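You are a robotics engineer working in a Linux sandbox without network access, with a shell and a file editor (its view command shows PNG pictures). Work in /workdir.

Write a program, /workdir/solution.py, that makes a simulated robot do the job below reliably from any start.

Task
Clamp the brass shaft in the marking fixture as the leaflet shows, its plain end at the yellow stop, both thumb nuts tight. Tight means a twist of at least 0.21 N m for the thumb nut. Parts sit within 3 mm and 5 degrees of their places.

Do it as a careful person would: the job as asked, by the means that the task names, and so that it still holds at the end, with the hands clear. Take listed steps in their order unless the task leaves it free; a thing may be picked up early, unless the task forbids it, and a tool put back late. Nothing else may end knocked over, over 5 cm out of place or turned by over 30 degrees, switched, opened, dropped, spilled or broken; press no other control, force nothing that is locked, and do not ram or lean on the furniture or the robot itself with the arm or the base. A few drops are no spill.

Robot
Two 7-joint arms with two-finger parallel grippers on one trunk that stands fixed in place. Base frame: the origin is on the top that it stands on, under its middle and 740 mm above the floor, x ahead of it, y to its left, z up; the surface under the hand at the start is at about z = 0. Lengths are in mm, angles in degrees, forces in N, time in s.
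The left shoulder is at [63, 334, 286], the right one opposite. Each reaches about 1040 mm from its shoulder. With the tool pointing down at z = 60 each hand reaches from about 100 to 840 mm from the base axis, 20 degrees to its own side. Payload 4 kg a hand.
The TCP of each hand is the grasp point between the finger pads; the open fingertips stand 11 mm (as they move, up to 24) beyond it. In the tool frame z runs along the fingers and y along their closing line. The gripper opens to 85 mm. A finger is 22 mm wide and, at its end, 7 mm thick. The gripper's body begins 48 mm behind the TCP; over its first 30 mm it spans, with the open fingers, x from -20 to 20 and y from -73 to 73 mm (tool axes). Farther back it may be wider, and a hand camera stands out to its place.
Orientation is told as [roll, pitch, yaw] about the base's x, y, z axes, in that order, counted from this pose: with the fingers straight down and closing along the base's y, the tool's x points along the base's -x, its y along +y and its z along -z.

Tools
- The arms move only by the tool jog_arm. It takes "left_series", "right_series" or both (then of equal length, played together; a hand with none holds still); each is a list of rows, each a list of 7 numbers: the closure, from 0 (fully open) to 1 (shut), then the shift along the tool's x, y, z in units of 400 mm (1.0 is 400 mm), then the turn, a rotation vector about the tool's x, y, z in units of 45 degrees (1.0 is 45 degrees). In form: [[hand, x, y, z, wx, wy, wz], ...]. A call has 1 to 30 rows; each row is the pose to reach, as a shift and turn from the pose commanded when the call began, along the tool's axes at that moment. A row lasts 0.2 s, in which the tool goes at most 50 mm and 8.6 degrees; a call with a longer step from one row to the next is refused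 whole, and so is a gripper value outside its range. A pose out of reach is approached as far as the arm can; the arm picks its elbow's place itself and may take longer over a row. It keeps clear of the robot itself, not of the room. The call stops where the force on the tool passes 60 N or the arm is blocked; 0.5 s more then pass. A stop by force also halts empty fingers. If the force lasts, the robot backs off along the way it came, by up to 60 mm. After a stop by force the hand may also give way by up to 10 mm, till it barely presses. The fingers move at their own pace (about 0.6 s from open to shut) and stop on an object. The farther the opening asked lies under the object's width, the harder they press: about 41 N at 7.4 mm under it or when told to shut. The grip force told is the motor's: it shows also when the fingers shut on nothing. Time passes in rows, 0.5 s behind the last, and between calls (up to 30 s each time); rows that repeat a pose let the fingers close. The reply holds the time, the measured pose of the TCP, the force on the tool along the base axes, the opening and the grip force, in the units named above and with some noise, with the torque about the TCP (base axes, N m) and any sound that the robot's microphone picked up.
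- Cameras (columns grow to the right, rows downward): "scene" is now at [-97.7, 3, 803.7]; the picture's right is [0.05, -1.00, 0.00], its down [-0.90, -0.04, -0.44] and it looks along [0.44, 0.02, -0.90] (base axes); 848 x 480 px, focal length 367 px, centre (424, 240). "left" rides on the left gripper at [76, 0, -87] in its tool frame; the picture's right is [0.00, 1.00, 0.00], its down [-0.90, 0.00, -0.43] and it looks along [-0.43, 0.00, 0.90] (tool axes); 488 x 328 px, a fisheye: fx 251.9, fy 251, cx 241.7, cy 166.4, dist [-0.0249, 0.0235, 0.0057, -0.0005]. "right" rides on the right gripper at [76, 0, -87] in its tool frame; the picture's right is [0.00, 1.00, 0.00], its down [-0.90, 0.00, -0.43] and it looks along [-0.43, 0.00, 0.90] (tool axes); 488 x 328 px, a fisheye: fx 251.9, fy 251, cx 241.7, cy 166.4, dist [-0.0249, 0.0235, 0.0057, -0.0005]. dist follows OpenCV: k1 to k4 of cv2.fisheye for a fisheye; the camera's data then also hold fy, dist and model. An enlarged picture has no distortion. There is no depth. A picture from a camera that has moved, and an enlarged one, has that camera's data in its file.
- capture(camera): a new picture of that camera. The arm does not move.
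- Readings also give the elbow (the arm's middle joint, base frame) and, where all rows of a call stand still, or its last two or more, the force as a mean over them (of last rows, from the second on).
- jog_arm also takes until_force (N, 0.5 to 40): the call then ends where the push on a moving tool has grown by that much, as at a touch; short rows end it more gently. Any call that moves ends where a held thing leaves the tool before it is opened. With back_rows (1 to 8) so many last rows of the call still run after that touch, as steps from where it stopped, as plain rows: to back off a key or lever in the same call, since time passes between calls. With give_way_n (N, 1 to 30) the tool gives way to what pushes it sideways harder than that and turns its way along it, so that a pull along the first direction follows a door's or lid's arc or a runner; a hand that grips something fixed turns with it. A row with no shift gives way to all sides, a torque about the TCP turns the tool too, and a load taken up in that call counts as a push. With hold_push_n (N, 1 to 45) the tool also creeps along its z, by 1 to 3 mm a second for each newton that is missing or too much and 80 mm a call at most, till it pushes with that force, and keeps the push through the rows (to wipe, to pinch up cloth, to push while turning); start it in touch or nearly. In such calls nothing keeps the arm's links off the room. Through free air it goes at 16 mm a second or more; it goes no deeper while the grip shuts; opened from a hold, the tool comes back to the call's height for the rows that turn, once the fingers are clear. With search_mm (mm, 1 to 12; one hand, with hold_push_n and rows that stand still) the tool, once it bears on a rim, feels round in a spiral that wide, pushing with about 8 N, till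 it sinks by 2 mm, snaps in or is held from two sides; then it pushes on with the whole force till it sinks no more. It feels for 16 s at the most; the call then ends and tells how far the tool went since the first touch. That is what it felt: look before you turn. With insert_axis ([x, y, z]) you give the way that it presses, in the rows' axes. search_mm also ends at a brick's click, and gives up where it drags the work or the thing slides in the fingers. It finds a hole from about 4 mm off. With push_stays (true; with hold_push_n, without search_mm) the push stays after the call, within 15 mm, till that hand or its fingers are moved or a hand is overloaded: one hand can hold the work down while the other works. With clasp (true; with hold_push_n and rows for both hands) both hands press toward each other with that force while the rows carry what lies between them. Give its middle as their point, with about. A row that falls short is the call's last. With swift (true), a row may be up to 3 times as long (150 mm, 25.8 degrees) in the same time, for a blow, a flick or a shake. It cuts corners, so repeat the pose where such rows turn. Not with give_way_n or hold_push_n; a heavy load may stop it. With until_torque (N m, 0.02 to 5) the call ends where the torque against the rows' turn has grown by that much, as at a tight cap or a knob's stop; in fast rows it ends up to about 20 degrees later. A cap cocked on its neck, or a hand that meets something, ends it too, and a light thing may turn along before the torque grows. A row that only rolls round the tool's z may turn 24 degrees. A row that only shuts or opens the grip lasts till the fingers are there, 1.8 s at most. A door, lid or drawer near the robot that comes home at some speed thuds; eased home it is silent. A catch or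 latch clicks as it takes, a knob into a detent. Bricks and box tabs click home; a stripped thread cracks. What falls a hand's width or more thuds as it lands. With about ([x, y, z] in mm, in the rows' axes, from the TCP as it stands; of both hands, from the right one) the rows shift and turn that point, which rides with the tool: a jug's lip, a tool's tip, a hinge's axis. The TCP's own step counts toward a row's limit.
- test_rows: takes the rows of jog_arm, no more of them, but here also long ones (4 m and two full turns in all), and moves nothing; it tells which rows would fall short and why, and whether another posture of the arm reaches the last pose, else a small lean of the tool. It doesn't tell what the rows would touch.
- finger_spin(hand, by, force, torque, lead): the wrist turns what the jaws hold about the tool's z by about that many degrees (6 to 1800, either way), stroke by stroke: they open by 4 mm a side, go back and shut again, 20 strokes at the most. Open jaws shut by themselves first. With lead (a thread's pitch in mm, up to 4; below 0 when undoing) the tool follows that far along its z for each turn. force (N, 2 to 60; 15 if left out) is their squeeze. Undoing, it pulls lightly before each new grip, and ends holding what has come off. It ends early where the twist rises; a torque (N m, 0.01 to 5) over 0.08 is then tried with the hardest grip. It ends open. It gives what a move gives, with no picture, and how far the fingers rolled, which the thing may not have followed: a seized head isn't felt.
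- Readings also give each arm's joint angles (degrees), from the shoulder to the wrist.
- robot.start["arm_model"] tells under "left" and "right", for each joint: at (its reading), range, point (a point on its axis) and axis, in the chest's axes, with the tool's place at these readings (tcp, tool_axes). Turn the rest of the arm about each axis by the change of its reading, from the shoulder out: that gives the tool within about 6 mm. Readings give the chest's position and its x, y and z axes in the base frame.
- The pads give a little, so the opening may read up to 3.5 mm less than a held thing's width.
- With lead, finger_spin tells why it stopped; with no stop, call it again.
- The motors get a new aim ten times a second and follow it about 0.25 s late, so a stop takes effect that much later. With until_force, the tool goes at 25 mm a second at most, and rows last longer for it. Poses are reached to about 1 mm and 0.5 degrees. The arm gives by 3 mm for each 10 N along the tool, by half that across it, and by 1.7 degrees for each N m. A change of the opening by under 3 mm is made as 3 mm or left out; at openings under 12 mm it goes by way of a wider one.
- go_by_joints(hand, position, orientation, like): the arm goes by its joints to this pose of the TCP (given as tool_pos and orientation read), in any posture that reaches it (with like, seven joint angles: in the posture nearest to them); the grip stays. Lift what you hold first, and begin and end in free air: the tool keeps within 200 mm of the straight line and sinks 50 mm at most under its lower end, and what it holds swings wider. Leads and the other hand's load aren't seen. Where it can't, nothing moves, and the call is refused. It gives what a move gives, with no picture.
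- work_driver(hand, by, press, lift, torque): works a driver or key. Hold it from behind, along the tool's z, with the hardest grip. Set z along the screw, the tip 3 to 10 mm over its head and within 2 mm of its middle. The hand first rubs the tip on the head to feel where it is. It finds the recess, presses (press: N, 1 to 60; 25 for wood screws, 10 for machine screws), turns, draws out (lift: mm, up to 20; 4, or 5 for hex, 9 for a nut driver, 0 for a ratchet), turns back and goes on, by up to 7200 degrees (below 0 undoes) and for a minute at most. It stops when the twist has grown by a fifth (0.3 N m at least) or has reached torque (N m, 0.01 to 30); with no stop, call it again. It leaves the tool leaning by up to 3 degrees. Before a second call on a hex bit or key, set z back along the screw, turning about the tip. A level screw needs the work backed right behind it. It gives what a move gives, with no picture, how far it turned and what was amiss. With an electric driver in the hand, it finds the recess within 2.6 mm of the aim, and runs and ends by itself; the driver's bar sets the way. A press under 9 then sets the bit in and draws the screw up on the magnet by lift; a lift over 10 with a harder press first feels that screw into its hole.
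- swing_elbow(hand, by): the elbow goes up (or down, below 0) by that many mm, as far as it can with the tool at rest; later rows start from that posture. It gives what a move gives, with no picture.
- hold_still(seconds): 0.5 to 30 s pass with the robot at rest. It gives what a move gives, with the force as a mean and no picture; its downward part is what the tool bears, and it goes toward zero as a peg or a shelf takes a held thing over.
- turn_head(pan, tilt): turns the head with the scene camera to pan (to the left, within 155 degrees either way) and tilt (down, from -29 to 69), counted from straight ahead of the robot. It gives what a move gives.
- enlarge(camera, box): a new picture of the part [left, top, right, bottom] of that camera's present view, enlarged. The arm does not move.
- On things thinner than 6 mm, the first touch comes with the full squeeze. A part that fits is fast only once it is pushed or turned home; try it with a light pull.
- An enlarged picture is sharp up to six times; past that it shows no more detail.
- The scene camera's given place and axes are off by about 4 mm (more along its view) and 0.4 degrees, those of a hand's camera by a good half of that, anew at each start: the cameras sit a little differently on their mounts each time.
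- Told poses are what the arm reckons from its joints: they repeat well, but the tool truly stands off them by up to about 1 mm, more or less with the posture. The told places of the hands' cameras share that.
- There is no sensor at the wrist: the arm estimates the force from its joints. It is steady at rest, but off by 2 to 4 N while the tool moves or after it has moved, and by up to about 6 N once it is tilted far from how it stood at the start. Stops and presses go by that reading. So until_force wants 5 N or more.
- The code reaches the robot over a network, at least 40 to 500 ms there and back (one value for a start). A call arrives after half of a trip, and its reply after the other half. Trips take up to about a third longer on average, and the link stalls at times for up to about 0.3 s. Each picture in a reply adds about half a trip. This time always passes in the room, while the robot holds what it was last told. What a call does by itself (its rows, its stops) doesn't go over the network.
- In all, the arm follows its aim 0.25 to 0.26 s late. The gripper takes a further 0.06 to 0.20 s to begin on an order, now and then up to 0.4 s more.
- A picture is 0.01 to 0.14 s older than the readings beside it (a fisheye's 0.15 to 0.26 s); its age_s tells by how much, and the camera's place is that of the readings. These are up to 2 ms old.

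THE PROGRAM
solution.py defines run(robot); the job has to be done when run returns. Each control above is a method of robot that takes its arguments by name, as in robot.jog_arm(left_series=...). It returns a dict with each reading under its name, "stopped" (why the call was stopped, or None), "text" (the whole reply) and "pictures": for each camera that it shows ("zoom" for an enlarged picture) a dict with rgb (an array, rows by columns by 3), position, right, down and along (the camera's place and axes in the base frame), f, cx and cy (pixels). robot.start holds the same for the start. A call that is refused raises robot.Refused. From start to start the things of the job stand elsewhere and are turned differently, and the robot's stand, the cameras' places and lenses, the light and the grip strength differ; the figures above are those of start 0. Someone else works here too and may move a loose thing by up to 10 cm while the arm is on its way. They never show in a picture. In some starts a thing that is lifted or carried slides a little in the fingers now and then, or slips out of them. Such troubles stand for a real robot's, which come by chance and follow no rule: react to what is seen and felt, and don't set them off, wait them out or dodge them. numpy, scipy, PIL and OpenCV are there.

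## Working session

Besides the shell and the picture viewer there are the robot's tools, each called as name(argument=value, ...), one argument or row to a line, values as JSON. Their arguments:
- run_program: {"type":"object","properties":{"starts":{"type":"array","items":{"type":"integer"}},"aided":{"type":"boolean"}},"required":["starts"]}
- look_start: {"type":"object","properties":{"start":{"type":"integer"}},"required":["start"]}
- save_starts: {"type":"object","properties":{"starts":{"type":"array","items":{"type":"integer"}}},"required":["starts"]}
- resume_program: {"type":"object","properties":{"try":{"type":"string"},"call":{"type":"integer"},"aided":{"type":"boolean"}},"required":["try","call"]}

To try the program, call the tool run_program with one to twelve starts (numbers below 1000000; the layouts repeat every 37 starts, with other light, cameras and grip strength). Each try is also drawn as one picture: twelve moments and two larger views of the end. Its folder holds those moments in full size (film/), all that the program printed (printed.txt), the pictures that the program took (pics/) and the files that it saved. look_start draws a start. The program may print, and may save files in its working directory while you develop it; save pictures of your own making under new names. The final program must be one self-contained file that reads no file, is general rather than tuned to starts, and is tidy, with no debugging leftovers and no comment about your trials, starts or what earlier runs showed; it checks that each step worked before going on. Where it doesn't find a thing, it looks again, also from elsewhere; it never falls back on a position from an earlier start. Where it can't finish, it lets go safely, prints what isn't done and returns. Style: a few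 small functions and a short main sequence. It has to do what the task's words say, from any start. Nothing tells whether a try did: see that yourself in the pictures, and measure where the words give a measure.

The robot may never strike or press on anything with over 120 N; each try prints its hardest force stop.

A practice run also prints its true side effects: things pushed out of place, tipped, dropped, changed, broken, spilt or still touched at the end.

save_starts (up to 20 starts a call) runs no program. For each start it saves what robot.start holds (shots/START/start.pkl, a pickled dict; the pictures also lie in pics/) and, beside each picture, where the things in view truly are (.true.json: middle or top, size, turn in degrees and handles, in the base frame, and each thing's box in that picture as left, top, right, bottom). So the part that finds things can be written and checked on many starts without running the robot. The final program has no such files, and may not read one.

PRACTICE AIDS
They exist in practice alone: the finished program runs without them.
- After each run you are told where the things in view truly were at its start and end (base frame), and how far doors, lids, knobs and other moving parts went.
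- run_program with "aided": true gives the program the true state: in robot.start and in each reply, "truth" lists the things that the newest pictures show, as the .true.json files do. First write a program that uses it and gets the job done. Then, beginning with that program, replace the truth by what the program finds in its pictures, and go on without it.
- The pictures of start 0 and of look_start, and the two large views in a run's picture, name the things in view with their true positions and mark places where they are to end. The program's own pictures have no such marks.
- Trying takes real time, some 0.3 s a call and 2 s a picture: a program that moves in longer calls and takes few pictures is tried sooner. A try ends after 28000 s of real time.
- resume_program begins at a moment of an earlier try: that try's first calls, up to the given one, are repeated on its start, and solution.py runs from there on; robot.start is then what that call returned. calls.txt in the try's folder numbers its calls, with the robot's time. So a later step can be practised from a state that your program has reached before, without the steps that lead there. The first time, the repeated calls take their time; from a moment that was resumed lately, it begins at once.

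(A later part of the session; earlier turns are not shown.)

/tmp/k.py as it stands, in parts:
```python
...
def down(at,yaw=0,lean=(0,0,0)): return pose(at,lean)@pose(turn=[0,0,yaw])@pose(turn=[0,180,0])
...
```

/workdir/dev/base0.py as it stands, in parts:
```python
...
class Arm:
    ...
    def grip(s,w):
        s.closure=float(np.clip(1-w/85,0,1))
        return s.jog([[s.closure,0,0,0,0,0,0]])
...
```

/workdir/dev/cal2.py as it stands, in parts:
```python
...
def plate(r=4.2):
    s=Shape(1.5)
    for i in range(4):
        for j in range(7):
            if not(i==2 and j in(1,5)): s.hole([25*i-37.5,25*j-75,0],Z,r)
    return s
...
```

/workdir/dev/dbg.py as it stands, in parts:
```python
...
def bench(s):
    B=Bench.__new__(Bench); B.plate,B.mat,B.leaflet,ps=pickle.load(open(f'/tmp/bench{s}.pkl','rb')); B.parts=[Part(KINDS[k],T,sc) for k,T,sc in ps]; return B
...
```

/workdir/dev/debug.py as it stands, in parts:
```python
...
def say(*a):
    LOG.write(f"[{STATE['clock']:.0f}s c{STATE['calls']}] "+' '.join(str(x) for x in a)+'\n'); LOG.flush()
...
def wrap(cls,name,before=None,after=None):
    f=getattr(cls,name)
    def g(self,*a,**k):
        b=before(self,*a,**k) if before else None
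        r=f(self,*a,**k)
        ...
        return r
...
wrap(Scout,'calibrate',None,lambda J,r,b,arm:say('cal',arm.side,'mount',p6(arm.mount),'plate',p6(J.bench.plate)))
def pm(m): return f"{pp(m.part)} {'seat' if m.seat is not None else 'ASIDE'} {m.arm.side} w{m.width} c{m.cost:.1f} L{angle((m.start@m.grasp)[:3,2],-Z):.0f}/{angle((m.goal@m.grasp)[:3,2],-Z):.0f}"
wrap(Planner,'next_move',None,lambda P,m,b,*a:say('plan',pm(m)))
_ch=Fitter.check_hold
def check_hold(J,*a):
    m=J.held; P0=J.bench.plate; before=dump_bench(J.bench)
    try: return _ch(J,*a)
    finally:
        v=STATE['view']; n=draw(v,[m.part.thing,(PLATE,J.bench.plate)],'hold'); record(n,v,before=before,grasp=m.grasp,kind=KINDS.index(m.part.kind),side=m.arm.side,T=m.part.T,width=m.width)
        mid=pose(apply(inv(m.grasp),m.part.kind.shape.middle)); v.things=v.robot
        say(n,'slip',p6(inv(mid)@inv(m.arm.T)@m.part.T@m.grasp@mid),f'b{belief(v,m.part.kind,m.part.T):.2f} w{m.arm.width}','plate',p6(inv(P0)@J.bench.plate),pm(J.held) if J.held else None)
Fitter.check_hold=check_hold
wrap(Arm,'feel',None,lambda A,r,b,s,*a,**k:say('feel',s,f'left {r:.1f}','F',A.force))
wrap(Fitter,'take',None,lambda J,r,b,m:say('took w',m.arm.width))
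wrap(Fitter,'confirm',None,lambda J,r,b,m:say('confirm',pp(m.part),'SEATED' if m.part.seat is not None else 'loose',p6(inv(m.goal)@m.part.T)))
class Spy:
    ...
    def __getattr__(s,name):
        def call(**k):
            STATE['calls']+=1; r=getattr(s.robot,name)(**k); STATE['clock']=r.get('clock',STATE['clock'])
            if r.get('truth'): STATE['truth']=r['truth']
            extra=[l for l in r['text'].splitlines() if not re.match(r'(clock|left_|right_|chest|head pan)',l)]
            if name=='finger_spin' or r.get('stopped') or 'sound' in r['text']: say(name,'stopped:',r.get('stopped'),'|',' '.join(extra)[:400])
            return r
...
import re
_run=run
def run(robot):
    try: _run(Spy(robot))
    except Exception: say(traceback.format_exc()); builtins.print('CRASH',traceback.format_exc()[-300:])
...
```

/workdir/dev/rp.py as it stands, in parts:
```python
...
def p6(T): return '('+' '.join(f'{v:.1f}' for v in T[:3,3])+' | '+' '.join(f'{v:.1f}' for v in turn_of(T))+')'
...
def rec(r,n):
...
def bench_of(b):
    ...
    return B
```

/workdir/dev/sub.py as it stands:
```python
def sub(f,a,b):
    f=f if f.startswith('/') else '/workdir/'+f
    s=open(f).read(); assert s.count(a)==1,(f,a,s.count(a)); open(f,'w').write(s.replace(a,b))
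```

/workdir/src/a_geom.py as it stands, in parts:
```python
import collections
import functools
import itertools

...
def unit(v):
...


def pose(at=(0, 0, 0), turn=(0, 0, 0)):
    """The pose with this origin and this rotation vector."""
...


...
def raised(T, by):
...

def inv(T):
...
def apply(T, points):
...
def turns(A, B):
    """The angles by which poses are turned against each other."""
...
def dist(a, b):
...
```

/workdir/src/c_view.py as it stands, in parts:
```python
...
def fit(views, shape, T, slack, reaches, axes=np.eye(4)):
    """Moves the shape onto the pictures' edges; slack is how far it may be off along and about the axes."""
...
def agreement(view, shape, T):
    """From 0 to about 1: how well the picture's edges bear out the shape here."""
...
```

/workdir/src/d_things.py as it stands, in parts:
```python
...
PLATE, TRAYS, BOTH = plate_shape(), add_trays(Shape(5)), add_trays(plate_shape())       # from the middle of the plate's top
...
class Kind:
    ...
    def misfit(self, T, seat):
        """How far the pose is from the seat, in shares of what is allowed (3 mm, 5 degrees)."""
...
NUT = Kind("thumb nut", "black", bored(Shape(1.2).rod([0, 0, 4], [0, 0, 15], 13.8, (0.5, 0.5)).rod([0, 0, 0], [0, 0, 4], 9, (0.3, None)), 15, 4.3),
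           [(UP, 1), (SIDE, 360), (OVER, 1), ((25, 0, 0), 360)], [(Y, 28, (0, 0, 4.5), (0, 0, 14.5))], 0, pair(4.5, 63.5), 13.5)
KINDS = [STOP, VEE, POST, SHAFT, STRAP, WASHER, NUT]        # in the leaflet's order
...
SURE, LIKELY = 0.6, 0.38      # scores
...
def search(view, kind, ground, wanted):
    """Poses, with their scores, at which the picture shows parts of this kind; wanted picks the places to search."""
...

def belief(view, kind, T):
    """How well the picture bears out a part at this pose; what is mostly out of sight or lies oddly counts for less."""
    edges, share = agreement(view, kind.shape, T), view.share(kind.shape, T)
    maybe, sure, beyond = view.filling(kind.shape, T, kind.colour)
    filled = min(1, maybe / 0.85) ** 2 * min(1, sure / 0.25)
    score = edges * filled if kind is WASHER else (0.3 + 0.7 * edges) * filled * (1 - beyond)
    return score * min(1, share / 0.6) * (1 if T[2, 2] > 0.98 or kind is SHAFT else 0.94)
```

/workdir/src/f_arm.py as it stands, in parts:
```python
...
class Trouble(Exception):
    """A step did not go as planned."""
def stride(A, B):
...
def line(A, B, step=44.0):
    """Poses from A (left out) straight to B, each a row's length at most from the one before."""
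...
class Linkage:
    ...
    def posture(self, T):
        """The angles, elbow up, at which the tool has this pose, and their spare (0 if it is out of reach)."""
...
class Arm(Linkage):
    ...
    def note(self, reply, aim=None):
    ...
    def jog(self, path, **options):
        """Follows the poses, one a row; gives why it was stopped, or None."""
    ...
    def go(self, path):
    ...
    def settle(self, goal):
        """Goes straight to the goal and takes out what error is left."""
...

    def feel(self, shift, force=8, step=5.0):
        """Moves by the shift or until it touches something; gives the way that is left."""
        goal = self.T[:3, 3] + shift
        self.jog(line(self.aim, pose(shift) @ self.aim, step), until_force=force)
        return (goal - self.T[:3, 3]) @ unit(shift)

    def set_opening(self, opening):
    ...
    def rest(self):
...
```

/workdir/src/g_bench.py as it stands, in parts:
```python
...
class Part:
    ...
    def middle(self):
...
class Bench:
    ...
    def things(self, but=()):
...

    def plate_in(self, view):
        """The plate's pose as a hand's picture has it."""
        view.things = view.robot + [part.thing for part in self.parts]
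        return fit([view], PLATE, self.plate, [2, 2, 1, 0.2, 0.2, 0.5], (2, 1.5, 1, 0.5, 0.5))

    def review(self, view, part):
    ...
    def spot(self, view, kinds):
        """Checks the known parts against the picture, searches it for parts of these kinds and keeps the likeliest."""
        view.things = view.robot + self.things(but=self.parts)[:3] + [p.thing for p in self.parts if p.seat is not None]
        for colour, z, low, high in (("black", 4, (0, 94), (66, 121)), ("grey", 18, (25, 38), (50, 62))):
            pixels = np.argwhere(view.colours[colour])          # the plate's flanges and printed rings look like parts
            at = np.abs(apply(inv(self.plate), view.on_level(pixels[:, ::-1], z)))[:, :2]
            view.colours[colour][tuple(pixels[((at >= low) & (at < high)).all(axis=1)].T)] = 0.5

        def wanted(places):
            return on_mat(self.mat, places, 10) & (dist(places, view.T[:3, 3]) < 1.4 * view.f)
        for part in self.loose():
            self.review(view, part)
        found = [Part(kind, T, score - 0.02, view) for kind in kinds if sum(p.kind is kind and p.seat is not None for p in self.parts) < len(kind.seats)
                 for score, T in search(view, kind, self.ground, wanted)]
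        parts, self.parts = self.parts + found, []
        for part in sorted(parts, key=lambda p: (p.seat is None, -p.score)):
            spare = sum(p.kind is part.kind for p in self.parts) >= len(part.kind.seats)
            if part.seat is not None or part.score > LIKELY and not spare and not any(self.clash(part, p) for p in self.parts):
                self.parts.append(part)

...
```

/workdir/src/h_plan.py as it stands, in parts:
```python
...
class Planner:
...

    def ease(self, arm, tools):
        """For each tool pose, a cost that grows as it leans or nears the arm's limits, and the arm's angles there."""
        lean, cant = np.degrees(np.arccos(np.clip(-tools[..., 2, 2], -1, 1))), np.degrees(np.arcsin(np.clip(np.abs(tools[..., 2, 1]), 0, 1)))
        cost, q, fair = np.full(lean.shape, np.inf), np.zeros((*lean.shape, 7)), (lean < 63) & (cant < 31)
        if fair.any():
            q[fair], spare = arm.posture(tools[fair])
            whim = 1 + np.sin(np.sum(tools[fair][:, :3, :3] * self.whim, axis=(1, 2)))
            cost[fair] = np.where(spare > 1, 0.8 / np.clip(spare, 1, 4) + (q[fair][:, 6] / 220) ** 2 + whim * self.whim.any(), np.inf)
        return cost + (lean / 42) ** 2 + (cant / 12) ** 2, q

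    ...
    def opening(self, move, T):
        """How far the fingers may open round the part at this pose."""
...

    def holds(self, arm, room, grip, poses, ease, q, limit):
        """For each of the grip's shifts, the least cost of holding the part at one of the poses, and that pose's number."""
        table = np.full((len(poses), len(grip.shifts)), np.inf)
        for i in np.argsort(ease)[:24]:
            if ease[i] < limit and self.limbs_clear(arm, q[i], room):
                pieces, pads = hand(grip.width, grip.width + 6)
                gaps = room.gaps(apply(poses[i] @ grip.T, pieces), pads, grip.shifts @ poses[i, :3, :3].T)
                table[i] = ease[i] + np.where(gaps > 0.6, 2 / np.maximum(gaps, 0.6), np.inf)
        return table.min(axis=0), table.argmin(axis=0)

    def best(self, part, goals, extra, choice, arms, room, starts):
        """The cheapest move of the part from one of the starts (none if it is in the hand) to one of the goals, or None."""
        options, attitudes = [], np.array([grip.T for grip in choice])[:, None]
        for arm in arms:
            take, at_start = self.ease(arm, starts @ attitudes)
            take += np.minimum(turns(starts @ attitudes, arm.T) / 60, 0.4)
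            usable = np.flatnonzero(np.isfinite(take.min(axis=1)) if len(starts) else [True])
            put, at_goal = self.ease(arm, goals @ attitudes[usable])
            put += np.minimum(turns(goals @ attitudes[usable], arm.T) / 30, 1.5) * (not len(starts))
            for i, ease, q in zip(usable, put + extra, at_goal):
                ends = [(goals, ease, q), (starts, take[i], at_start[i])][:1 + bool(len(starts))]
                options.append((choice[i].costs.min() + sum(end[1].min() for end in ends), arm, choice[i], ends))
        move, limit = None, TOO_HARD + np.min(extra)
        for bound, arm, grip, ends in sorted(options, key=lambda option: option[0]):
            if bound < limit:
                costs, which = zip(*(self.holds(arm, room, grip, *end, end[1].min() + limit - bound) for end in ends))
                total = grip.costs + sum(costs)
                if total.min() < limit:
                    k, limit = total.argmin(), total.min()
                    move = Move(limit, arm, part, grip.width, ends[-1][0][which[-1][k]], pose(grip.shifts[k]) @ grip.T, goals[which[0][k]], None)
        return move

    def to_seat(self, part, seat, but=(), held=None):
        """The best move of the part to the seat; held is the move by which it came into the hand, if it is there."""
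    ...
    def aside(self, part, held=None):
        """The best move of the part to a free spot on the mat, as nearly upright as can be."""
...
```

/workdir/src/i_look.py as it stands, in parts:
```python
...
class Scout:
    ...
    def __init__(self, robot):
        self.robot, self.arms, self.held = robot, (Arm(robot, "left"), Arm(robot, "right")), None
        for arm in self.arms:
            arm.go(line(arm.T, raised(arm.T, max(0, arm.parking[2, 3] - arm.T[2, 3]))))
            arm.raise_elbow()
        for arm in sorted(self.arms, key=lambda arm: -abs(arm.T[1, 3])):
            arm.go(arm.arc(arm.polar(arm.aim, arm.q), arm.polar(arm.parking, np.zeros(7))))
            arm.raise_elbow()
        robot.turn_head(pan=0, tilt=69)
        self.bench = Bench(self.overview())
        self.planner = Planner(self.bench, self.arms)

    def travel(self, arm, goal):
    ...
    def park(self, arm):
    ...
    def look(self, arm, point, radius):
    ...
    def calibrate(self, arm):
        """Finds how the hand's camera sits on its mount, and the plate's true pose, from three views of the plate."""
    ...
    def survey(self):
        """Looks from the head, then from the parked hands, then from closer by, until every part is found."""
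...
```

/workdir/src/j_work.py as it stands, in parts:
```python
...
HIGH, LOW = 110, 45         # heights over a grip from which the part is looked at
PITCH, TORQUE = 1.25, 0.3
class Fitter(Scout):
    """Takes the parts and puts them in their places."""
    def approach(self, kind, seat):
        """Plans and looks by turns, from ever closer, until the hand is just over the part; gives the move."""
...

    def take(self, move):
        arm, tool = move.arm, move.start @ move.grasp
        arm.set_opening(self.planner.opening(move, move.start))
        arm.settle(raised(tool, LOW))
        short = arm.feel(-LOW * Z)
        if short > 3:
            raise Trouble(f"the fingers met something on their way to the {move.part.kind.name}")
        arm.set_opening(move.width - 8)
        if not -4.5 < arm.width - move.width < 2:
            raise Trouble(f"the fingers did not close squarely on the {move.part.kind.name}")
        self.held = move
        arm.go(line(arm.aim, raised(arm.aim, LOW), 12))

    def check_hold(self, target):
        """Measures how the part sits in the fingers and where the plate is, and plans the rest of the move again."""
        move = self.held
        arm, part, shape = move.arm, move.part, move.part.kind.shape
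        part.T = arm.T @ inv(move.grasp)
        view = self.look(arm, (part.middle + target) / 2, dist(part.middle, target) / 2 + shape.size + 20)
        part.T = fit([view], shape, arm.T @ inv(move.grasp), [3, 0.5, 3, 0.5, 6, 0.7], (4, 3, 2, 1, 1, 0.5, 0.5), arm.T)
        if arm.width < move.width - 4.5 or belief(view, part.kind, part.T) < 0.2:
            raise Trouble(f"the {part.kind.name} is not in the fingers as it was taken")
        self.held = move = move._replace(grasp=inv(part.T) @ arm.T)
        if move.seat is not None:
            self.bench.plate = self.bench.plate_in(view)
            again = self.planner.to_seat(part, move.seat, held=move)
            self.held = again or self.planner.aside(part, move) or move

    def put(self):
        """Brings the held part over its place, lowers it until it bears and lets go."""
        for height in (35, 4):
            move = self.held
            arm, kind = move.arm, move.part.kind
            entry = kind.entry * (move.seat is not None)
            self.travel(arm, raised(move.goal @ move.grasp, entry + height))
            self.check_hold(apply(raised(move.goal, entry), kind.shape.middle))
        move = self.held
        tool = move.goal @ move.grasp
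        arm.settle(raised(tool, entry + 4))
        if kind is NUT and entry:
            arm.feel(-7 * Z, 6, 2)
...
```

View /tmp/m.jpg

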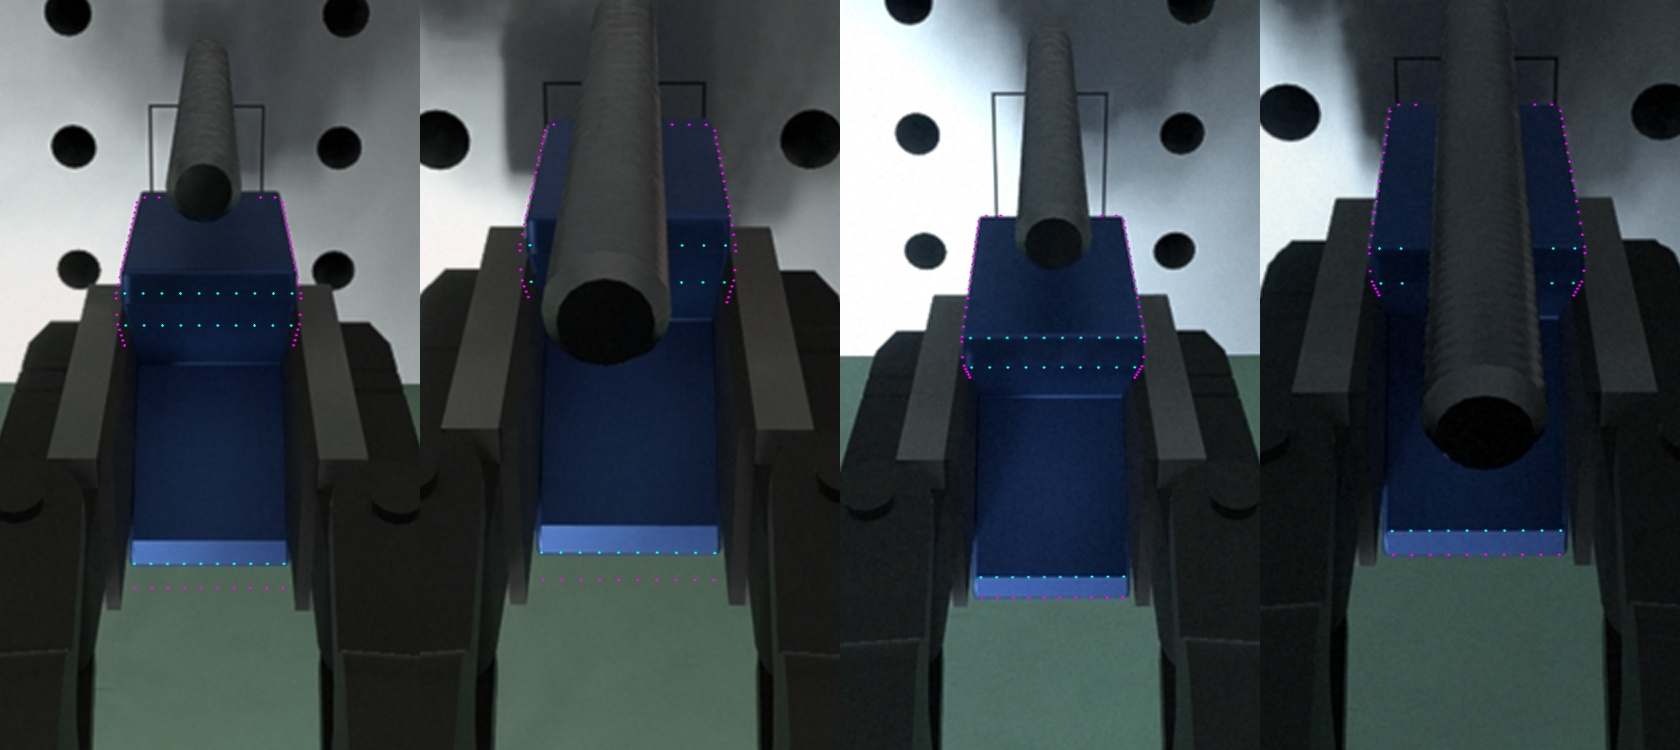

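```bash
cd /workdir && dev/py - <<'E'
from sub import sub
f='src/g_bench.py'
sub(f,'''    def plate_in(self, view):
        """The plate's pose as a hand's picture has it."""
        view.things = view.robot + [part.thing for part in self.parts]
        return fit([view], PLATE, self.plate, [2, 2, 1, 0.2, 0.2, 0.5], (2, 1.5, 1, 0.5, 0.5))
''','''    def follow_plate(self, view):
        """Takes the plate's pose from a close picture, since the arm's own error changes with its posture."""
        view.things = view.robot + [part.thing for part in self.parts]
        self.plate = fit([view], PLATE, self.plate, [2, 2, 1, 0.15, 0.15, 0.5], (4, 3, 2, 1, 0.5, 0.5))
        for part in self.parts:
            if part.seat is not None:
                part.T = self.plate @ part.seat

    def fixed(self):
        return self.things(but=self.parts)[:3] + [part.thing for part in self.parts if part.seat is not None]

    def filled(self, seat):
        return any(part.seat is seat for part in self.parts)
''')
sub(f,"view.things = view.robot + self.things(but=self.parts)[:3] + [p.thing for p in self.parts if p.seat is not None]","view.things = view.robot + self.fixed()")
sub(f,"if sum(p.kind is kind and p.seat is not None for p in self.parts) < len(kind.seats)","if not all(map(self.filled, kind.seats))")
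f='src/h_plan.py'
sub(f,"def ease(self, arm, tools):","def ease(self, arm, tools, margin=1.0):")
sub(f,"np.where(spare > 1, 0.8 / np.clip(spare, 1, 4)","np.where(spare > margin, 0.8 / np.clip(spare, 0.5, 4)")
sub(f,"def holds(self, arm, room, grip, poses, ease, q, limit):","def holds(self, arm, room, grip, poses, ease, q, limit, margin):")
sub(f,"np.where(gaps > 0.6, 2 / np.maximum(gaps, 0.6), np.inf)","np.where(gaps > 2.6 * margin - 2, 2 / np.maximum(gaps, 0.6), np.inf)")
sub(f,"        options, attitudes = [], np.array([grip.T for grip in choice])[:, None]\n","        options, attitudes, margin = [], np.array([grip.T for grip in choice])[:, None], 1.0 if len(starts) else 0.5\n")
sub(f,"self.ease(arm, goals @ attitudes[usable])","self.ease(arm, goals @ attitudes[usable], margin)")
sub(f,"end[1].min() + limit - bound) for end","end[1].min() + limit - bound, margin) for end")
f='src/f_arm.py'
sub(f,'''    def feel(self, shift, force=8, step=5.0):
        """Moves by the shift or until it touches something; gives the way that is left."""
        goal = self.T[:3, 3] + shift
        self.jog(line(self.aim, pose(shift) @ self.aim, step), until_force=force)
        return (goal - self.T[:3, 3]) @ unit(shift)
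''','''    def lower(self, height, force=8, step=5.0):
        """Goes straight down to this height or until it touches something; gives the way that is left."""
        self.jog(line(self.aim, raised(self.aim, height - self.aim[2, 3]), step), until_force=force)
        return self.T[2, 3] - height

    def lift(self, by, step=15.0):
        self.go(line(self.aim, raised(self.aim, by), step))
''')
sub('src/i_look.py',"arm.go(line(arm.T, raised(arm.T, max(0, arm.parking[2, 3] - arm.T[2, 3]))))","arm.lift(max(0, arm.parking[2, 3] - arm.T[2, 3]), 44)")
s=open('src/j_work.py').read()
s=s[:s.index('    def take(self')]+'''    def take(self, move):
        arm, tool, name = move.arm, move.start @ move.grasp, move.part.kind.name
        arm.set_opening(self.planner.opening(move, move.start))
        arm.settle(raised(tool, LOW))
        if arm.lower(tool[2, 3]) > 3:
            raise Trouble(f"the fingers met something on their way to the {name}")
        arm.set_opening(move.width - 8)
        if not self.grips(move):
            arm.set_opening(self.planner.opening(move, move.start))
            raise Trouble(f"the fingers did not close squarely on the {name}")
        self.held = move._replace(grasp=inv(move.start) @ arm.T)
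        arm.lift(LOW)
        self.check_hold()

    @staticmethod
    def grips(move):
        return -4.5 < move.arm.width - move.width < 2

    def check_hold(self):
        """Measures how the part sits in the fingers, and the plate if it is below; then plans the rest of the move again."""
        move = self.held
        arm, part, kind = move.arm, move.part, move.part.kind
        part.T = arm.T @ inv(move.grasp)
        view = self.look(arm, part.middle - 12 * Z, kind.shape.size + 35)
        view.things = view.robot + self.bench.fixed()
        part.T, score = find_held(view, kind, part.T, arm.T)
        if score < LIKELY or not self.grips(move):
            raise Trouble(f"the {kind.name} is not in the fingers as it was taken")
        if dist(part.middle[:2], self.bench.plate[:2, 3]) < 100:
            self.bench.follow_plate(view)
        self.held = move = move._replace(grasp=inv(part.T) @ arm.T)
        if move.seat is not None:
            self.held = self.planner.to_seat(part, move.seat, held=move) or self.planner.aside(part, move)
        if not self.held:
            self.held = move
            raise Trouble(f"the {kind.name} has shifted too far in the fingers")

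    def put(self):
        """Brings the held part over its seat, looking as it nears, and lets it in; one that has no seat is set down."""
        for _ in range(7):
            move = self.held
            if move.seat is None:
                return self.set_down()
            arm, over = move.arm, raised(move.goal @ move.grasp, move.part.kind.entry + 4)
            if stride(arm.T, over) > 0.09 and (dist(arm.T[:3, 3], over[:3, 3]) > 3 or turns(arm.T, over) > 3):
                self.travel(arm, raised(over, 30 * (dist(arm.T[:2, 3], over[:2, 3]) > 10)))
            else:
                arm.settle(over)
                if self.insert(move):
                    return self.release(move)
                arm.go(line(arm.aim, over, 10))
            self.check_hold()
        raise Trouble(f"the {move.part.kind.name} did not go down to its place")

    def insert(self, move):
        """Lowers the part into its seat; gives whether it got there."""
        arm, kind, height = move.arm, move.part.kind, (move.goal @ move.grasp)[2, 3]
        if kind is NUT:
            arm.lower(height + kind.entry - 3, 6, 2)
            return self.tighten(move)
        return arm.lower(height - 1, 8, 3) < 3

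    def tighten(self, move):
        arm = move.arm
        for _ in range(8):
            reply = arm.note(self.robot.finger_spin(hand=arm.side, by=1800, lead=PITCH, torque=TORQUE))
            if reply["stopped"]:
                break
        arm.opening = round(arm.width)
        return True

    def set_down(self):
        move = self.held
        tool = move.goal @ move.grasp
        self.travel(move.arm, raised(tool, 30))
        self.check_hold()
        move = self.held
        tool = move.goal @ move.grasp
        self.travel(move.arm, raised(tool, 15))
        move.arm.lower(tool[2, 3] - 1.5, 6, 3)
        self.release(move)

    def release(self, move):
        """Lets go and looks at the part; it counts as seated if it lies as its seat asks."""
        arm, part = move.arm, move.part
        arm.set_opening(self.planner.opening(move, move.goal))
        self.held, part.T = None, move.goal
        arm.lift(70)
        part.view = view = self.look(arm, part.middle, part.kind.shape.size + 35)
        if move.seat is not None:
            self.bench.follow_plate(view)
        self.bench.spot(view, [])
        if move.seat is not None and part in self.bench.parts and part.kind.misfit(part.T, self.bench.plate @ move.seat) < 0.8:
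            part.seat, part.T = move.seat, self.bench.plate @ move.seat

    def recover(self):
        """After a failed step: sets down what is held, forgets where it was and lifts the hands clear."""
        move, self.held = self.held, None
        for arm in self.arms:
            arm.rest()
            arm.jog(line(arm.aim, raised(arm.aim, max(0, 150 - arm.T[2, 3])), 15))
        if move:
            if move.arm.width > move.arm.opening + 2:
                self.held = self.planner.aside(move.part, move)
                if self.held:
                    with contextlib.suppress(Trouble):
                        self.travel(move.arm, raised(self.held.goal @ self.held.grasp, LOW))
                self.held = None
                move.arm.lower(10, 6)
                move.arm.set_opening(min(85, move.width + 16))
                move.arm.jog(line(move.arm.aim, raised(move.arm.aim, HIGH), 15))
            self.bench.parts = [part for part in self.bench.parts if part is not move.part]
'''
open('src/j_work.py','w').write(s)
sub('src/a_geom.py',"import collections\n","import collections\nimport contextlib\n")
sub('src/d_things.py','''def belief(view''','''def find_held(view, kind, T, tool):
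    """The pose and score of a part that was at T between the pads, and may since have slid or turned there."""
    about = pose(apply(T, kind.shape.middle) - tool[:3, 3]) @ tool
    found = []
    for x, z, turn in itertools.product((0, -3, 3), (0, -3, 3, 7), (0, -9, 9)):
        guess = fit([view], kind.shape, about @ pose([x, 0, z], turn * Y) @ inv(about) @ T, [3, 0.4, 3, 0.4, 6, 0.5], (2.5, 2, 1, 0.5), tool)
        found.append((agreement(view, kind.shape, guess) - dist(guess[:3, 3], T[:3, 3]) / 150 - turns(guess, T) / 300, guess))
    T = fit([view], kind.shape, max(found, key=lambda f: f[0])[1], [1, 0.3, 1, 0.3, 2, 0.5], (1, 0.5, 0.5), tool)
    return T, belief(view, kind, T)


def belief(view''')
f='dev/debug.py'
sub(f,"wrap(Arm,'feel',None,lambda A,r,b,s,*a,**k:say('feel',s,f'left {r:.1f}','F',A.force))",
"wrap(Arm,'lower',lambda A,*a:((A.T-A.aim)[:3,3],A.T[:3,3],A.force),lambda A,r,b,s,*a,**k:say('lower',f'left {r:.1f}','err',b[0],(A.T-A.aim)[:3,3],'moved',A.T[:3,3]-b[1],'dF',A.force-b[2]))")
sub(f,"wrap(Fitter,'confirm'","wrap(Fitter,'release'")
sub(f,"; v.things=v.robot\n","; v.things=v.robot+J.bench.fixed()\n")
sub(f,"if name=='finger_spin' or r.get('stopped') or 'sound' in r['text']: say(name,'stopped:',r.get('stopped'),'|',' '.join(extra)[:400])",
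"""extra=[l for l in extra if not re.search('joints allow|stops so far|^stopped',l)]
            if name=='finger_spin' or r.get('stopped') and 'as much as was asked' not in r['stopped'] or 'sound' in r['text']: say(name,'stopped:',r.get('stopped'),'|',' '.join(extra)[:400])""")
sub(f,"pm(J.held) if J.held else None)","pm(J.held) if J.held else None,tr(m.part))")
sub(f,"def pm(m)","""def tr(p):
    T=[t for t in STATE.get('truth') or [] if p.kind.name.split()[-1] in t['name']]
    t=min(T,key=lambda t:dist(t['centre'],p.middle)) if T else None
    return f"TRUE{np.array(t['centre'])-p.middle}T{t['tilt']}" if t else ''
def pm(m)""")
sub(f,"say('plan',pm(m))","say('plan',pm(m),tr(m.part))")
sub(f,"p6(inv(m.goal)@m.part.T)))","p6(inv(m.goal)@m.part.T),tr(m.part)))")
sub(f,"_run=run\n","_run=run\ndef print(*a): say('PRINT',*a); builtins.print(*a)\n")
E
cat > src/z_main.py <<'E'


# ---------------------------------------------------------------- the job

def fill(fitter, kind, seat, refused):
    """Fills one seat, with a somewhat different plan after each failure."""
    for attempt in range(7):
        try:
            fitter.take(fitter.approach(kind, seat))
            fitter.put()
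        except (Trouble, refused) as trouble:
            print(f"Trying again: {trouble}.")
            fitter.recover()
            fitter.planner.whim = np.random.default_rng(attempt).normal(0, 2, (3, 3))
        if fitter.bench.filled(seat):
            fitter.planner.whim = np.zeros((3, 3))
            return
    raise Trouble(f"the {kind.name} could not be put in its place")


def run(robot):
    fitter = Fitter(robot)
    for arm in fitter.arms:
        fitter.calibrate(arm)
    fitter.survey()
    for kind in KINDS:
        for seat in kind.seats:
            fill(fitter, kind, seat, robot.Refused)
    for arm in fitter.arms:
        fitter.park(arm)
E
dev/build.sh "src/z_main.py dev/debug.py"; cd dev; ./py - <<'E'
from rp import *
for r,n in (('014_start0',6),('014_start0',11),('014_start0',16),('014_start0',17),('014_start7',16),('014_start7',17)):
    D,arms,v=rec(r,n); a=arms[D['side']=='right']; B=bench_of(D['before']); k=KINDS[D['kind']]
    v.things=v.robot+B.fixed(); t0=time.time(); T,s=find_held(v,k,a.T@inv(D['grasp']),a.T)
    print([ (t['centre'],t['yaw'],t['tilt']) for t in D['truth'] if k.name in t['name']][-1],'fit',p6(T@pose(k.shape.middle)),round(s,2),round(time.time()-t0,1))
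E
```

```text
1439 solution.py
([280.0, 20.0, 73.0], -90.0, 0) fit (280.3 18.0 71.3 | 0.2 -1.7 180.0) 0.88 0.5
([127.0, 182.0, 21.0], -139.0, 0) fit (277.4 44.4 72.5 | -0.4 -5.3 179.3) 0.91 0.6
([278.0, 144.0, 70.0], 90.0, 0) fit (278.3 144.1 69.2 | -0.3 -0.0 0.1) 0.95 0.4
([279.0, 144.0, 38.0], 90.0, 0) fit (279.6 143.8 37.6 | -0.1 0.3 -0.5) 0.81 0.5
([278.0, -155.0, 75.0], -90.0, 1) fit (279.0 -155.5 75.1 | -1.3 -0.2 179.9) 0.9 0.4
([281.0, -155.0, 43.0], -90.0, 0) fit (281.9 -155.4 43.1 | -0.3 -0.0 179.9) 0.79 0.4
```

run_program(
  starts=[0,7,15],
  aided=true,
)

```text
start 0: the program ran to its end; ended at 507 s after 261 calls; force stops 0; side effects: none; picture: runs/015_start0/film.png
truly, at the start (base frame, mm): end stop middle [171.0, 252.0, 26.0], turned -96.0 degrees; turned brass shaft middle [422.0, -191.0, 13.0], turned -11.0 degrees; vee block middle [440.0, 423.0, 21.0], turned -107.0 degrees; heel post middle [401.0, 84.0, 27.0], turned 159.0 degrees; clamp strap middle [172.0, -291.0, 8.0], turned 52.0 degrees; thick washer middle [308.0, -83.0, 9.0], turned -80.0 degrees; vee block middle [127.0, 182.0, 21.0], turned -139.0 degrees; heel post middle [459.0, 216.0, 27.0], turned 153.0 degrees; clamp strap middle [434.0, 17.0, 8.0], turned -33.0 degrees; thick washer middle [265.0, -119.0, 9.0], turned -88.0 degrees; thumb nut middle [317.0, -190.0, 14.0], turned 104.0 degrees; thumb nut middle [304.0, -300.0, 8.0], turned -134.0 degrees; leaflet middle [601.0, 118.0, 133.0], turned -93.0 degrees
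truly, at the end (base frame, mm): end stop middle [280.0, 20.0, 33.0], turned -90.0 degrees; turned brass shaft middle [422.0, -191.0, 13.0], turned -11.0 degrees; vee block middle [280.0, 45.0, 28.0], turned 90.0 degrees; heel post middle [343.0, 45.0, 34.0], turned -6.0 degrees; clamp strap middle [172.0, -291.0, 8.0], turned 52.0 degrees; thick washer middle [308.0, -83.0, 9.0], turned -80.0 degrees; vee block middle [280.0, 145.0, 28.0], turned 90.0 degrees; heel post middle [480.0, 440.0, 27.0], turned 153.0 degrees; clamp strap middle [434.0, 17.0, 8.0], turned -33.0 degrees; thick washer middle [265.0, -119.0, 9.0], turned -88.0 degrees; thumb nut middle [317.0, -190.0, 14.0], turned 104.0 degrees; thumb nut middle [304.0, -300.0, 8.0], turned -134.0 degrees; leaflet middle [601.0, 118.0, 133.0], turned -93.0 degrees
Trying again: the heel post is not in the fingers as it was taken.
Trying again: no way was found to bring the heel post to its place.
Trying again: no way was found to bring the heel post to its place.
Trying again: no way was found to bring the heel post to its place.
Trying again: no way was found to bring the heel post to its place.
Trying again: no way was found to bring the heel post to its place.
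Trying again: no way was found to bring the heel post to its place.
Trying again: no way was found to bring the heel post to its place.
CRASH  File "solution.py", line 1364, in run
    fill(fitter, kind, seat, robot.Refused)
    ~~~~^^^^^^^^^^^^^^^^^^^^^^^^^^^^^^^^^^^
  File "solution.py", line 1354, in fill
    raise Trouble(f"the {kind.name} could not be put in its place")
<run_path>.Trouble: the heel post could not be put in its place

start 7: the program ran to its end; ended at 1201 s after 539 calls; force stops 0; side effects: none; picture: runs/015_start7/film.png
truly, at the start (base frame, mm): end stop middle [160.0, -227.0, 26.0], turned -73.0 degrees; turned brass shaft middle [359.0, -438.0, 18.0], turned 23.0 degrees; vee block middle [439.0, 8.0, 21.0], turned 160.0 degrees; heel post middle [141.0, 151.0, 27.0], turned -172.0 degrees; clamp strap middle [461.0, -538.0, 8.0], turned -95.0 degrees; thick washer middle [270.0, -371.0, 9.0], turned -86.0 degrees; vee block middle [416.0, -131.0, 21.0], turned -104.0 degrees; heel post middle [203.0, -3.0, 27.0], turned -117.0 degrees; clamp strap middle [395.0, -611.0, 8.0], turned 49.0 degrees; thick washer middle [255.0, -452.0, 13.0], turned -83.0 degrees; thumb nut middle [274.0, -521.0, 14.0], turned -172.0 degrees; thumb nut middle [242.0, -588.0, 8.0], turned -7.0 degrees; leaflet middle [594.0, -215.0, 133.0], turned -93.0 degrees
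truly, at the end (base frame, mm): end stop middle [280.0, -280.0, 33.0], turned -90.0 degrees; turned brass shaft middle [359.0, -438.0, 18.0], turned 23.0 degrees; vee block middle [280.0, -255.0, 28.0], turned 90.0 degrees; heel post middle [140.0, -219.0, 27.0], turned -62.0 degrees; clamp strap middle [461.0, -538.0, 8.0], turned -95.0 degrees; thick washer middle [270.0, -371.0, 9.0], turned -86.0 degrees; vee block middle [280.0, -155.0, 28.0], turned -90.0 degrees; heel post middle [490.0, 36.0, 9.0], turned 94.0 degrees; clamp strap middle [395.0, -611.0, 8.0], turned 49.0 degrees; thick washer middle [255.0, -452.0, 13.0], turned -83.0 degrees; thumb nut middle [274.0, -521.0, 14.0], turned -172.0 degrees; thumb nut middle [242.0, -588.0, 8.0], turned -7.0 degrees
Trying again: the heel post is not in the fingers as it was taken.
Trying again: the heel post is not in the fingers as it was taken.
Trying again: the heel post is not in the fingers as it was taken.
Trying again: the heel post is not in the fingers as it was taken.
Trying again: the heel post is not in the fingers as it was taken.
Trying again: the heel post is not in the fingers as it was taken.
Trying again: the left arm found no clear path.
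CRASH  File "solution.py", line 1364, in run
    fill(fitter, kind, seat, robot.Refused)
    ~~~~^^^^^^^^^^^^^^^^^^^^^^^^^^^^^^^^^^^
  File "solution.py", line 1354, in fill
    raise Trouble(f"the {kind.name} could not be put in its place")
<run_path>.Trouble: the heel post could not be put in its place

start 15: the program ran to its end; ended at 790 s after 528 calls; force stops 0; side effects: none; picture: runs/015_start15/film.png
truly, at the start (base frame, mm): end stop middle [126.0, 7.0, 26.0], turned -165.0 degrees; turned brass shaft middle [275.0, -213.0, 23.0], turned -90.0 degrees; vee block middle [372.0, 339.0, 21.0], turned -154.0 degrees; heel post middle [122.0, 89.0, 27.0], turned 93.0 degrees; clamp strap middle [369.0, -155.0, 8.0], turned -5.0 degrees; thick washer middle [214.0, -149.0, 9.0], turned -94.0 degrees; vee block middle [16.0, 211.0, 21.0], turned 70.0 degrees; heel post middle [169.0, -90.0, 27.0], turned 111.0 degrees; clamp strap middle [447.0, -242.0, 8.0], turned -110.0 degrees; thick washer middle [205.0, -187.0, 18.0], turned -90.0 degrees; thumb nut middle [123.0, -217.0, 8.0], turned -150.0 degrees; thumb nut middle [141.0, -300.0, 8.0], turned -172.0 degrees; leaflet middle [508.0, 75.0, 133.0], turned -91.0 degrees
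truly, at the end (base frame, mm): end stop middle [318.0, 479.0, 26.0], turned -60.0 degrees; turned brass shaft middle [275.0, -213.0, 23.0], turned -90.0 degrees; vee block middle [372.0, 339.0, 21.0], turned -154.0 degrees; heel post middle [122.0, 89.0, 27.0], turned 93.0 degrees; clamp strap middle [369.0, -155.0, 8.0], turned -5.0 degrees; thick washer middle [214.0, -149.0, 9.0], turned -94.0 degrees; vee block middle [16.0, 211.0, 21.0], turned 70.0 degrees; heel post middle [169.0, -90.0, 27.0], turned 111.0 degrees; clamp strap middle [447.0, -242.0, 8.0], turned -110.0 degrees; thick washer middle [205.0, -187.0, 18.0], turned -90.0 degrees; thumb nut middle [123.0, -217.0, 8.0], turned -150.0 degrees; thumb nut middle [141.0, -300.0, 8.0], turned -172.0 degrees; leaflet middle [508.0, 75.0, 133.0], turned -91.0 degrees
Trying again: the end stop did not go down to its place.
Trying again: the end stop is not in the fingers as it was taken.
Trying again: the end stop did not go down to its place.
Trying again: the end stop did not go down to its place.
Trying again: the end stop did not go down to its place.
CRASH   File "solution.py", line 1364, in run
    fill(fitter, kind, seat, robot.Refused)
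    ~~~~^^^^^^^^^^^^^^^^^^^^^^^^^^^^^^^^^^^
  File "solution.py", line 1354, in fill
    raise Trouble(f"the {kind.name} could not be put in its place")
<run_path>.Trouble: the end stop could not be put in its place
```

```bash
cd /workdir/runs; grep -v -e '^ ' -e '_spot' 015_start15/log.txt | cut -c1-220 | sed -n 3,40p; grep -e 'end real' 015*/log.txt
```

```text
[116s c54] plan stop(124.7 6.7 25.1 T0 s0.94) seat left w40 c2.0 L15/15 TRUE[1.3 0.3 0.9]T0
[125s c58] plan stop(126.4 10.5 24.8 T0 s0.95) seat left w40 c1.6 L15/15 TRUE[-0.4 -3.5  1.2]T0
[136s c63] plan stop(126.6 10.4 25.2 T0 s0.90) seat left w40 c1.6 L15/15 TRUE[-0.6 -3.4  0.8]T0
[146s c69] lower left -0.8 err [-0.2  0.1 -0.6] [-0.5  0.7 -0.8] moved [ -0.3   0.6 -45.5] dF [-1.   0.9 -0.3]
[150s c73] v006_hold slip (-0.1 -0.2 -0.2 | 0.0 0.2 0.0) b0.67 w40.2 plate (0.0 0.0 0.0 | 0.0 0.0 0.0) stop(126.4 10.8 70.5 T0 s0.90) seat left w40 c2.2 L15/15 TRUE[-1.4 -1.8  0.5]T0
[150s c73] took w 40.2
[158s c77] v007_hold slip (-0.7 0.0 0.4 | -0.0 -0.2 0.1) b0.61 w40.2 plate (-0.1 -1.1 -0.1 | 0.0 0.0 -0.2) stop(228.8 -28.6 77.2 T0 s0.90) seat left w40 c0.7 L15/15 TRUE[-0.8 -0.4 -0.2]T0
[160s c80] v008_hold slip (-0.2 -0.2 0.0 | -0.0 -0.1 0.1) b0.60 w40.2 plate (-0.1 -0.5 0.3 | 0.0 0.0 -0.2) stop(228.3 -29.6 46.9 T0 s0.90) seat left w40 c0.7 L15/15 TRUE[-1.3 -0.4  0.1]T0
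[164s c82] lower left 10.9 err [ 0.  -0.2  0.1] [0. 0. 0.] moved [-0.1  0.4 -4.2] dF [-0.1 -1.5  1.1]
[166s c85] v009_hold slip (0.2 0.1 -0.1 | 0.1 -0.0 -0.0) b0.65 w40.2 plate (-0.3 -0.5 0.5 | 0.0 0.0 -0.1) stop(227.9 -30.8 47.0 T0 s0.90) seat left w40 c0.7 L15/15 TRUE[-0.9 -0.2 -0. ]T0
[171s c90] lower left 10.4 err [ 0.1 -0.5  0.2] [0. 0. 0.] moved [-0.4  0.9 -4.7] dF [-0.5  0.6  2.6]
[173s c93] v010_hold slip (-0.2 0.1 0.1 | 0.1 0.1 0.1) b0.65 w40.2 plate (-0.1 -0.1 0.5 | 0.0 0.0 -0.0) stop(227.7 -31.4 47.5 T1 s0.90) seat left w40 c0.7 L15/15 TRUE[-0.7 -0.6  0.5]T1
[176s c95] lower left 9.8 err [0. 0. 0.] [0. 0. 0.] moved [ 0.1  0.  -5.1] dF [0.5 0.6 2.8]
[178s c98] v011_hold slip (-0.1 0.1 0.1 | 0.0 -0.2 0.0) b0.66 w40.2 plate (-0.0 -0.1 0.2 | -0.0 -0.0 -0.0) stop(227.6 -31.4 48.0 T0 s0.90) seat left w40 c0.7 L15/15 TRUE[-0.6 -0.6  0. ]T0
[181s c100] lower left 9.8 err [-0.  -0.   0.2] [0. 0. 0.] moved [ 0.1 -0.3 -5.4] dF [-0.2  1.3  1.3]
[183s c103] v012_hold slip (0.3 -0.1 -0.5 | 0.0 0.0 0.0) b0.66 w40.2 plate (-0.0 -0.2 0.1 | -0.0 0.0 -0.0) stop(227.6 -31.7 48.6 T0 s0.90) seat left w40 c0.7 L15/15 TRUE[-0.6 -0.3  0.4]T0
[186s c106] lower left 9.9 err [ 0.3  0.  -0.2] [0. 0. 0.] moved [-0.1 -0.3 -4.9] dF [ 0.  -0.5  2.5]
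[188s c109] v013_hold slip (0.1 0.1 0.3 | -0.0 0.2 0.1) b0.66 w40.2 plate (-0.1 -0.3 0.2 | -0.0 -0.0 -0.0) stop(227.3 -31.2 48.5 T0 s0.90) seat left w40 c0.7 L15/15 TRUE[-1.3 -0.8  0.5]T0
[188s c109] PRINT Trying again: the end stop did not go down to its place.
[201s c115] lower left 26.7 err [-0.3  0.4 -0.3] [0. 0. 0.] moved [  0.1  -0.2 -44.6] dF [-0.3 -0.7  1.5]
[227s c130] plan stop(318.8 480.0 25.3 T0 s0.97) seat left w20 c4.2 L7/7 TRUE[2.2 0.  0.7]T0
[235s c134] plan stop(321.6 482.9 23.8 T0 s0.87) seat left w20 c3.8 L7/7 TRUE[-0.6 -2.9  2.2]T0
[244s c139] plan stop(322.3 482.8 25.2 T0 s0.84) seat left w20 c3.7 L7/7 TRUE[-1.3 -2.8  0.8]T0
[252s c144] lower left -0.0 err [ 1.2 -0.5 -0. ] [ 1.  -0.5 -0. ] moved [ -0.2   0.  -45.5] dF [1.  0.8 1.6]
[256s c148] v019_hold slip (0.7 0.3 -1.2 | 0.0 0.0 0.4) b0.43 w19.9 plate (0.0 0.0 0.0 | 0.0 0.0 0.0) stop(322.0 482.2 71.2 T0 s0.84) seat left w20 c1.5 L7/7 TRUE[-2.   0.8 -0.2]T0
[256s c148] took w 19.9
[262s c151] v020_hold slip (-0.7 0.4 4.3 | 0.0 2.0 0.1) b0.43 w19.9 plate (-0.5 -0.4 -0.0 | 0.0 0.0 -0.0) stop(228.5 -33.1 74.9 T2 s0.84) seat left w20 c1.7 L5/5 TRUE[-2.5  0.1 -0.9]T3
[265s c154] v021_hold slip (-0.5 0.2 0.4 | -0.1 0.0 -0.1) b0.41 w19.9 plate (-0.2 -0.1 -0.0 | 0.0 -0.0 -0.0) stop(228.2 -32.9 48.8 T0 s0.84) seat left w20 c1.6 L5/5 TRUE[-3.2  0.9 -0.8]T1
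[270s c159] lower left 10.2 err [ 1.9 -0.4  0.1] [0. 0. 0.] moved [ 0.2  0.3 -4.6] dF [0.  0.3 1.8]
[272s c162] v022_hold slip (0.2 0.2 -0.3 | 0.0 0.3 0.1) b0.42 w19.9 plate (-0.1 -0.1 -0.0 | -0.0 0.0 0.0) stop(226.3 -32.7 48.9 T0 s0.84) seat left w20 c1.7 L5/5 TRUE[-2.3  0.7 -0.9]T1
[278s c167] lower left 10.4 err [-1.1 -0.6 -0.1] [0. 0. 0.] moved [ 0.4  0.3 -4.5] dF [-0.9 -0.5  2.5]
[280s c170] v023_hold slip (0.2 0.0 -0.5 | -0.0 -0.2 -0.1) b0.41 w19.9 plate (-0.1 0.2 -0.0 | -0.0 0.0 0.0) stop(226.5 -32.4 48.9 T0 s0.84) seat left w20 c1.6 L5/5 TRUE[-2.5  0.4 -0.9]T1
[283s c172] lower left 10.9 err [ 0.   0.1 -0.1] [0. 0. 0.] moved [ 0.1 -0.4 -4. ] dF [-0.5  0.8  1.9]
[284s c175] v024_hold slip (-0.2 0.1 0.3 | 0.0 -0.6 0.0) b0.40 w19.9 plate (-0.3 -0.1 0.0 | -0.0 -0.0 -0.0) stop(226.4 -32.1 48.3 T1 s0.84) seat left w20 c1.6 L6/6 TRUE[-2.4  0.1 -0.3]T1
[288s c177] lower left 10.8 err [0.1 0.  0.5] [0. 0. 0.] moved [ 0.4 -0.1 -4.7] dF [0.8 0.1 1.9]
[290s c180] v025_hold slip (-0.2 0.1 0.6 | -0.1 1.1 -0.1) b0.39 w19.9 plate (0.2 0.1 -0.1 | -0.0 0.0 0.0) stop(225.7 -31.7 48.2 T1 s0.84) seat left w20 c1.7 L5/5 TRUE[-2.7  0.7 -0.2]T1
[295s c185] lower left 10.0 err [-0.4  0.7 -0.3] [0. 0. 0.] moved [-0.3 -0.4 -4.8] dF [0.5 0.1 2.6]
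[297s c188] v026_hold slip (-0.7 0.0 0.5 | -0.1 2.5 -0.1) b0.37 w19.9 plate (0.0 0.0 0.0 | 0.0 0.0 0.0) stop(225.5 -32.2 48.0 T2 s0.84) seat left w20 c1.7 L5/5 TRUE[-1.5  1.2  0. ]T0
015_start0/log.txt:[507s c261] end real 655
015_start15/log.txt:[790s c528] end real 1132
015_start7/log.txt:[1201s c539] end real 1490
```

```bash
cd /workdir/runs; grep -v -e '^ ' 015_start0/log.txt | cut -c1-220 | grep -A30 'confirm block' | tail -28
```

```text
[344s c159] plan post(456.8 214.8 24.2 T0 s0.85) seat left w18 c1.2 L0/0 TRUE[2.2 1.2 2.8]T0
[358s c164] v023_spot post(457.0 215.7 26.3 T0 s0.86) lack []
[358s c164] plan post(457.0 215.7 26.3 T0 s0.86) seat left w18 c1.2 L0/0 TRUE[2.  0.3 0.7]T0
[368s c170] lower left -0.7 err [-0.1  0.3  0.2] [ 0.1  0.5 -0.7] moved [  0.2   0.2 -45.5] dF [-1.1 -1.6 -0.6]
[372s c174] v024_hold slip (2.0 -0.5 -3.0 | -0.1 -2.4 0.1) b0.37 w18.0 plate (0.0 0.0 0.0 | 0.0 0.0 0.0) post(457.1 217.3 73.7 T2 s0.86) seat left w18 c1.2 L0/0 TRUE[-0.1 -1.3 -1.7]T0
[372s c174] PRINT Trying again: the heel post is not in the fingers as it was taken.
[384s c180] lower left 28.2 err [-0.7  0.9  0.3] [0. 0. 0.] moved [  0.1  -1.1 -45.6] dF [1.5 0.5 0.2]
[393s c191] v025_spot strap(434.6 15.9 7.2 T0 s0.93) post(481.8 440.6 25.9 T0 s0.81) lack []
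[401s c193] v026_spot  lack []
[405s c195] v027_spot  lack []
[405s c195] plan post(481.8 440.6 25.9 T0 s0.81) seat left w18 c3.6 L15/15 TRUE[-1.8 -0.6  1.1]T0
[414s c199] v028_spot post(478.8 440.6 28.2 T0 s0.85) washer(467.8 440.5 3.1 T0 s0.73) lack []
[414s c199] plan post(402.2 83.9 25.7 T0 s0.83) seat left w18 c3.3 L15/15 TRUE[-1.2  0.1  1.3]T0
[422s c203] v029_spot strap(433.2 15.9 5.7 T2 s0.91) post(399.6 84.5 26.6 T0 s0.74) lack []
[422s c203] plan post(399.6 84.5 26.6 T0 s0.74) seat left w18 c3.3 L15/15 TRUE[ 1.4 -0.5  0.4]T0
[432s c208] v030_spot post(400.1 84.9 28.4 T0 s0.82) lack []
[432s c208] plan post(400.1 84.9 28.4 T0 s0.82) seat left w18 c3.3 L15/15 TRUE[ 0.9 -0.9 -1.4]T0
[441s c213] lower left -0.9 err [ 1.2 -0.4 -0.5] [ 1.2  0.6 -0.9] moved [  0.    1.  -45.6] dF [ 0.3 -1.1  1.1]
[445s c217] v031_hold slip (2.1 -0.9 -3.5 | -0.1 -2.7 -0.1) b0.49 w18.0 plate (-0.9 1.0 0.0 | 0.0 0.0 0.1) post(401.3 85.6 77.4 T3 s0.82) seat left w18 c4.0 L17/17 TRUE[-0.3 -0.6 -5.4]T1
[445s c217] took w 18.0
[456s c221] v032_hold slip (0.4 0.6 3.3 | 0.1 1.5 0.0) b0.56 w18.0 plate (-0.5 -0.4 -0.0 | 0.0 0.0 0.0) post(341.3 45.1 75.4 T1 s0.82) seat left w18 c2.4 L16/16 TRUE[ 1.7 -0.1 -2.4]T2
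[460s c224] v033_hold slip (-0.5 -0.3 0.9 | -0.2 0.2 -0.3) b0.63 w18.0 plate (0.1 -0.2 -0.2 | 0.0 -0.0 -0.0) post(342.4 44.2 47.5 T0 s0.82) seat left w18 c2.4 L16/16 TRUE[ 1.6  0.8 -1.5]T1
[467s c229] lower left 1.7 err [ 1.6 -0.2 -0.3] [ 1.5 -0.2  1.7] moved [ -0.1   0.  -13.2] dF [-0.8 -1.5  3. ]
[472s c233] v034_spot post(340.4 44.0 36.0 T0 s0.87) lack []
[472s c233] confirm post(341.0 44.3 34.8 T0 s0.87) SEATED (-0.2 -0.1 0.1 | 0.0 -0.0 -15.0) TRUE[ 2.   0.7 -0.8]T0
[472s c233] PRINT Trying again: no way was found to bring the heel post to its place.
[477s c237] PRINT Trying again: no way was found to bring the heel post to its place.
[482s c241] PRINT Trying again: no way was found to bring the heel post to its place.
```

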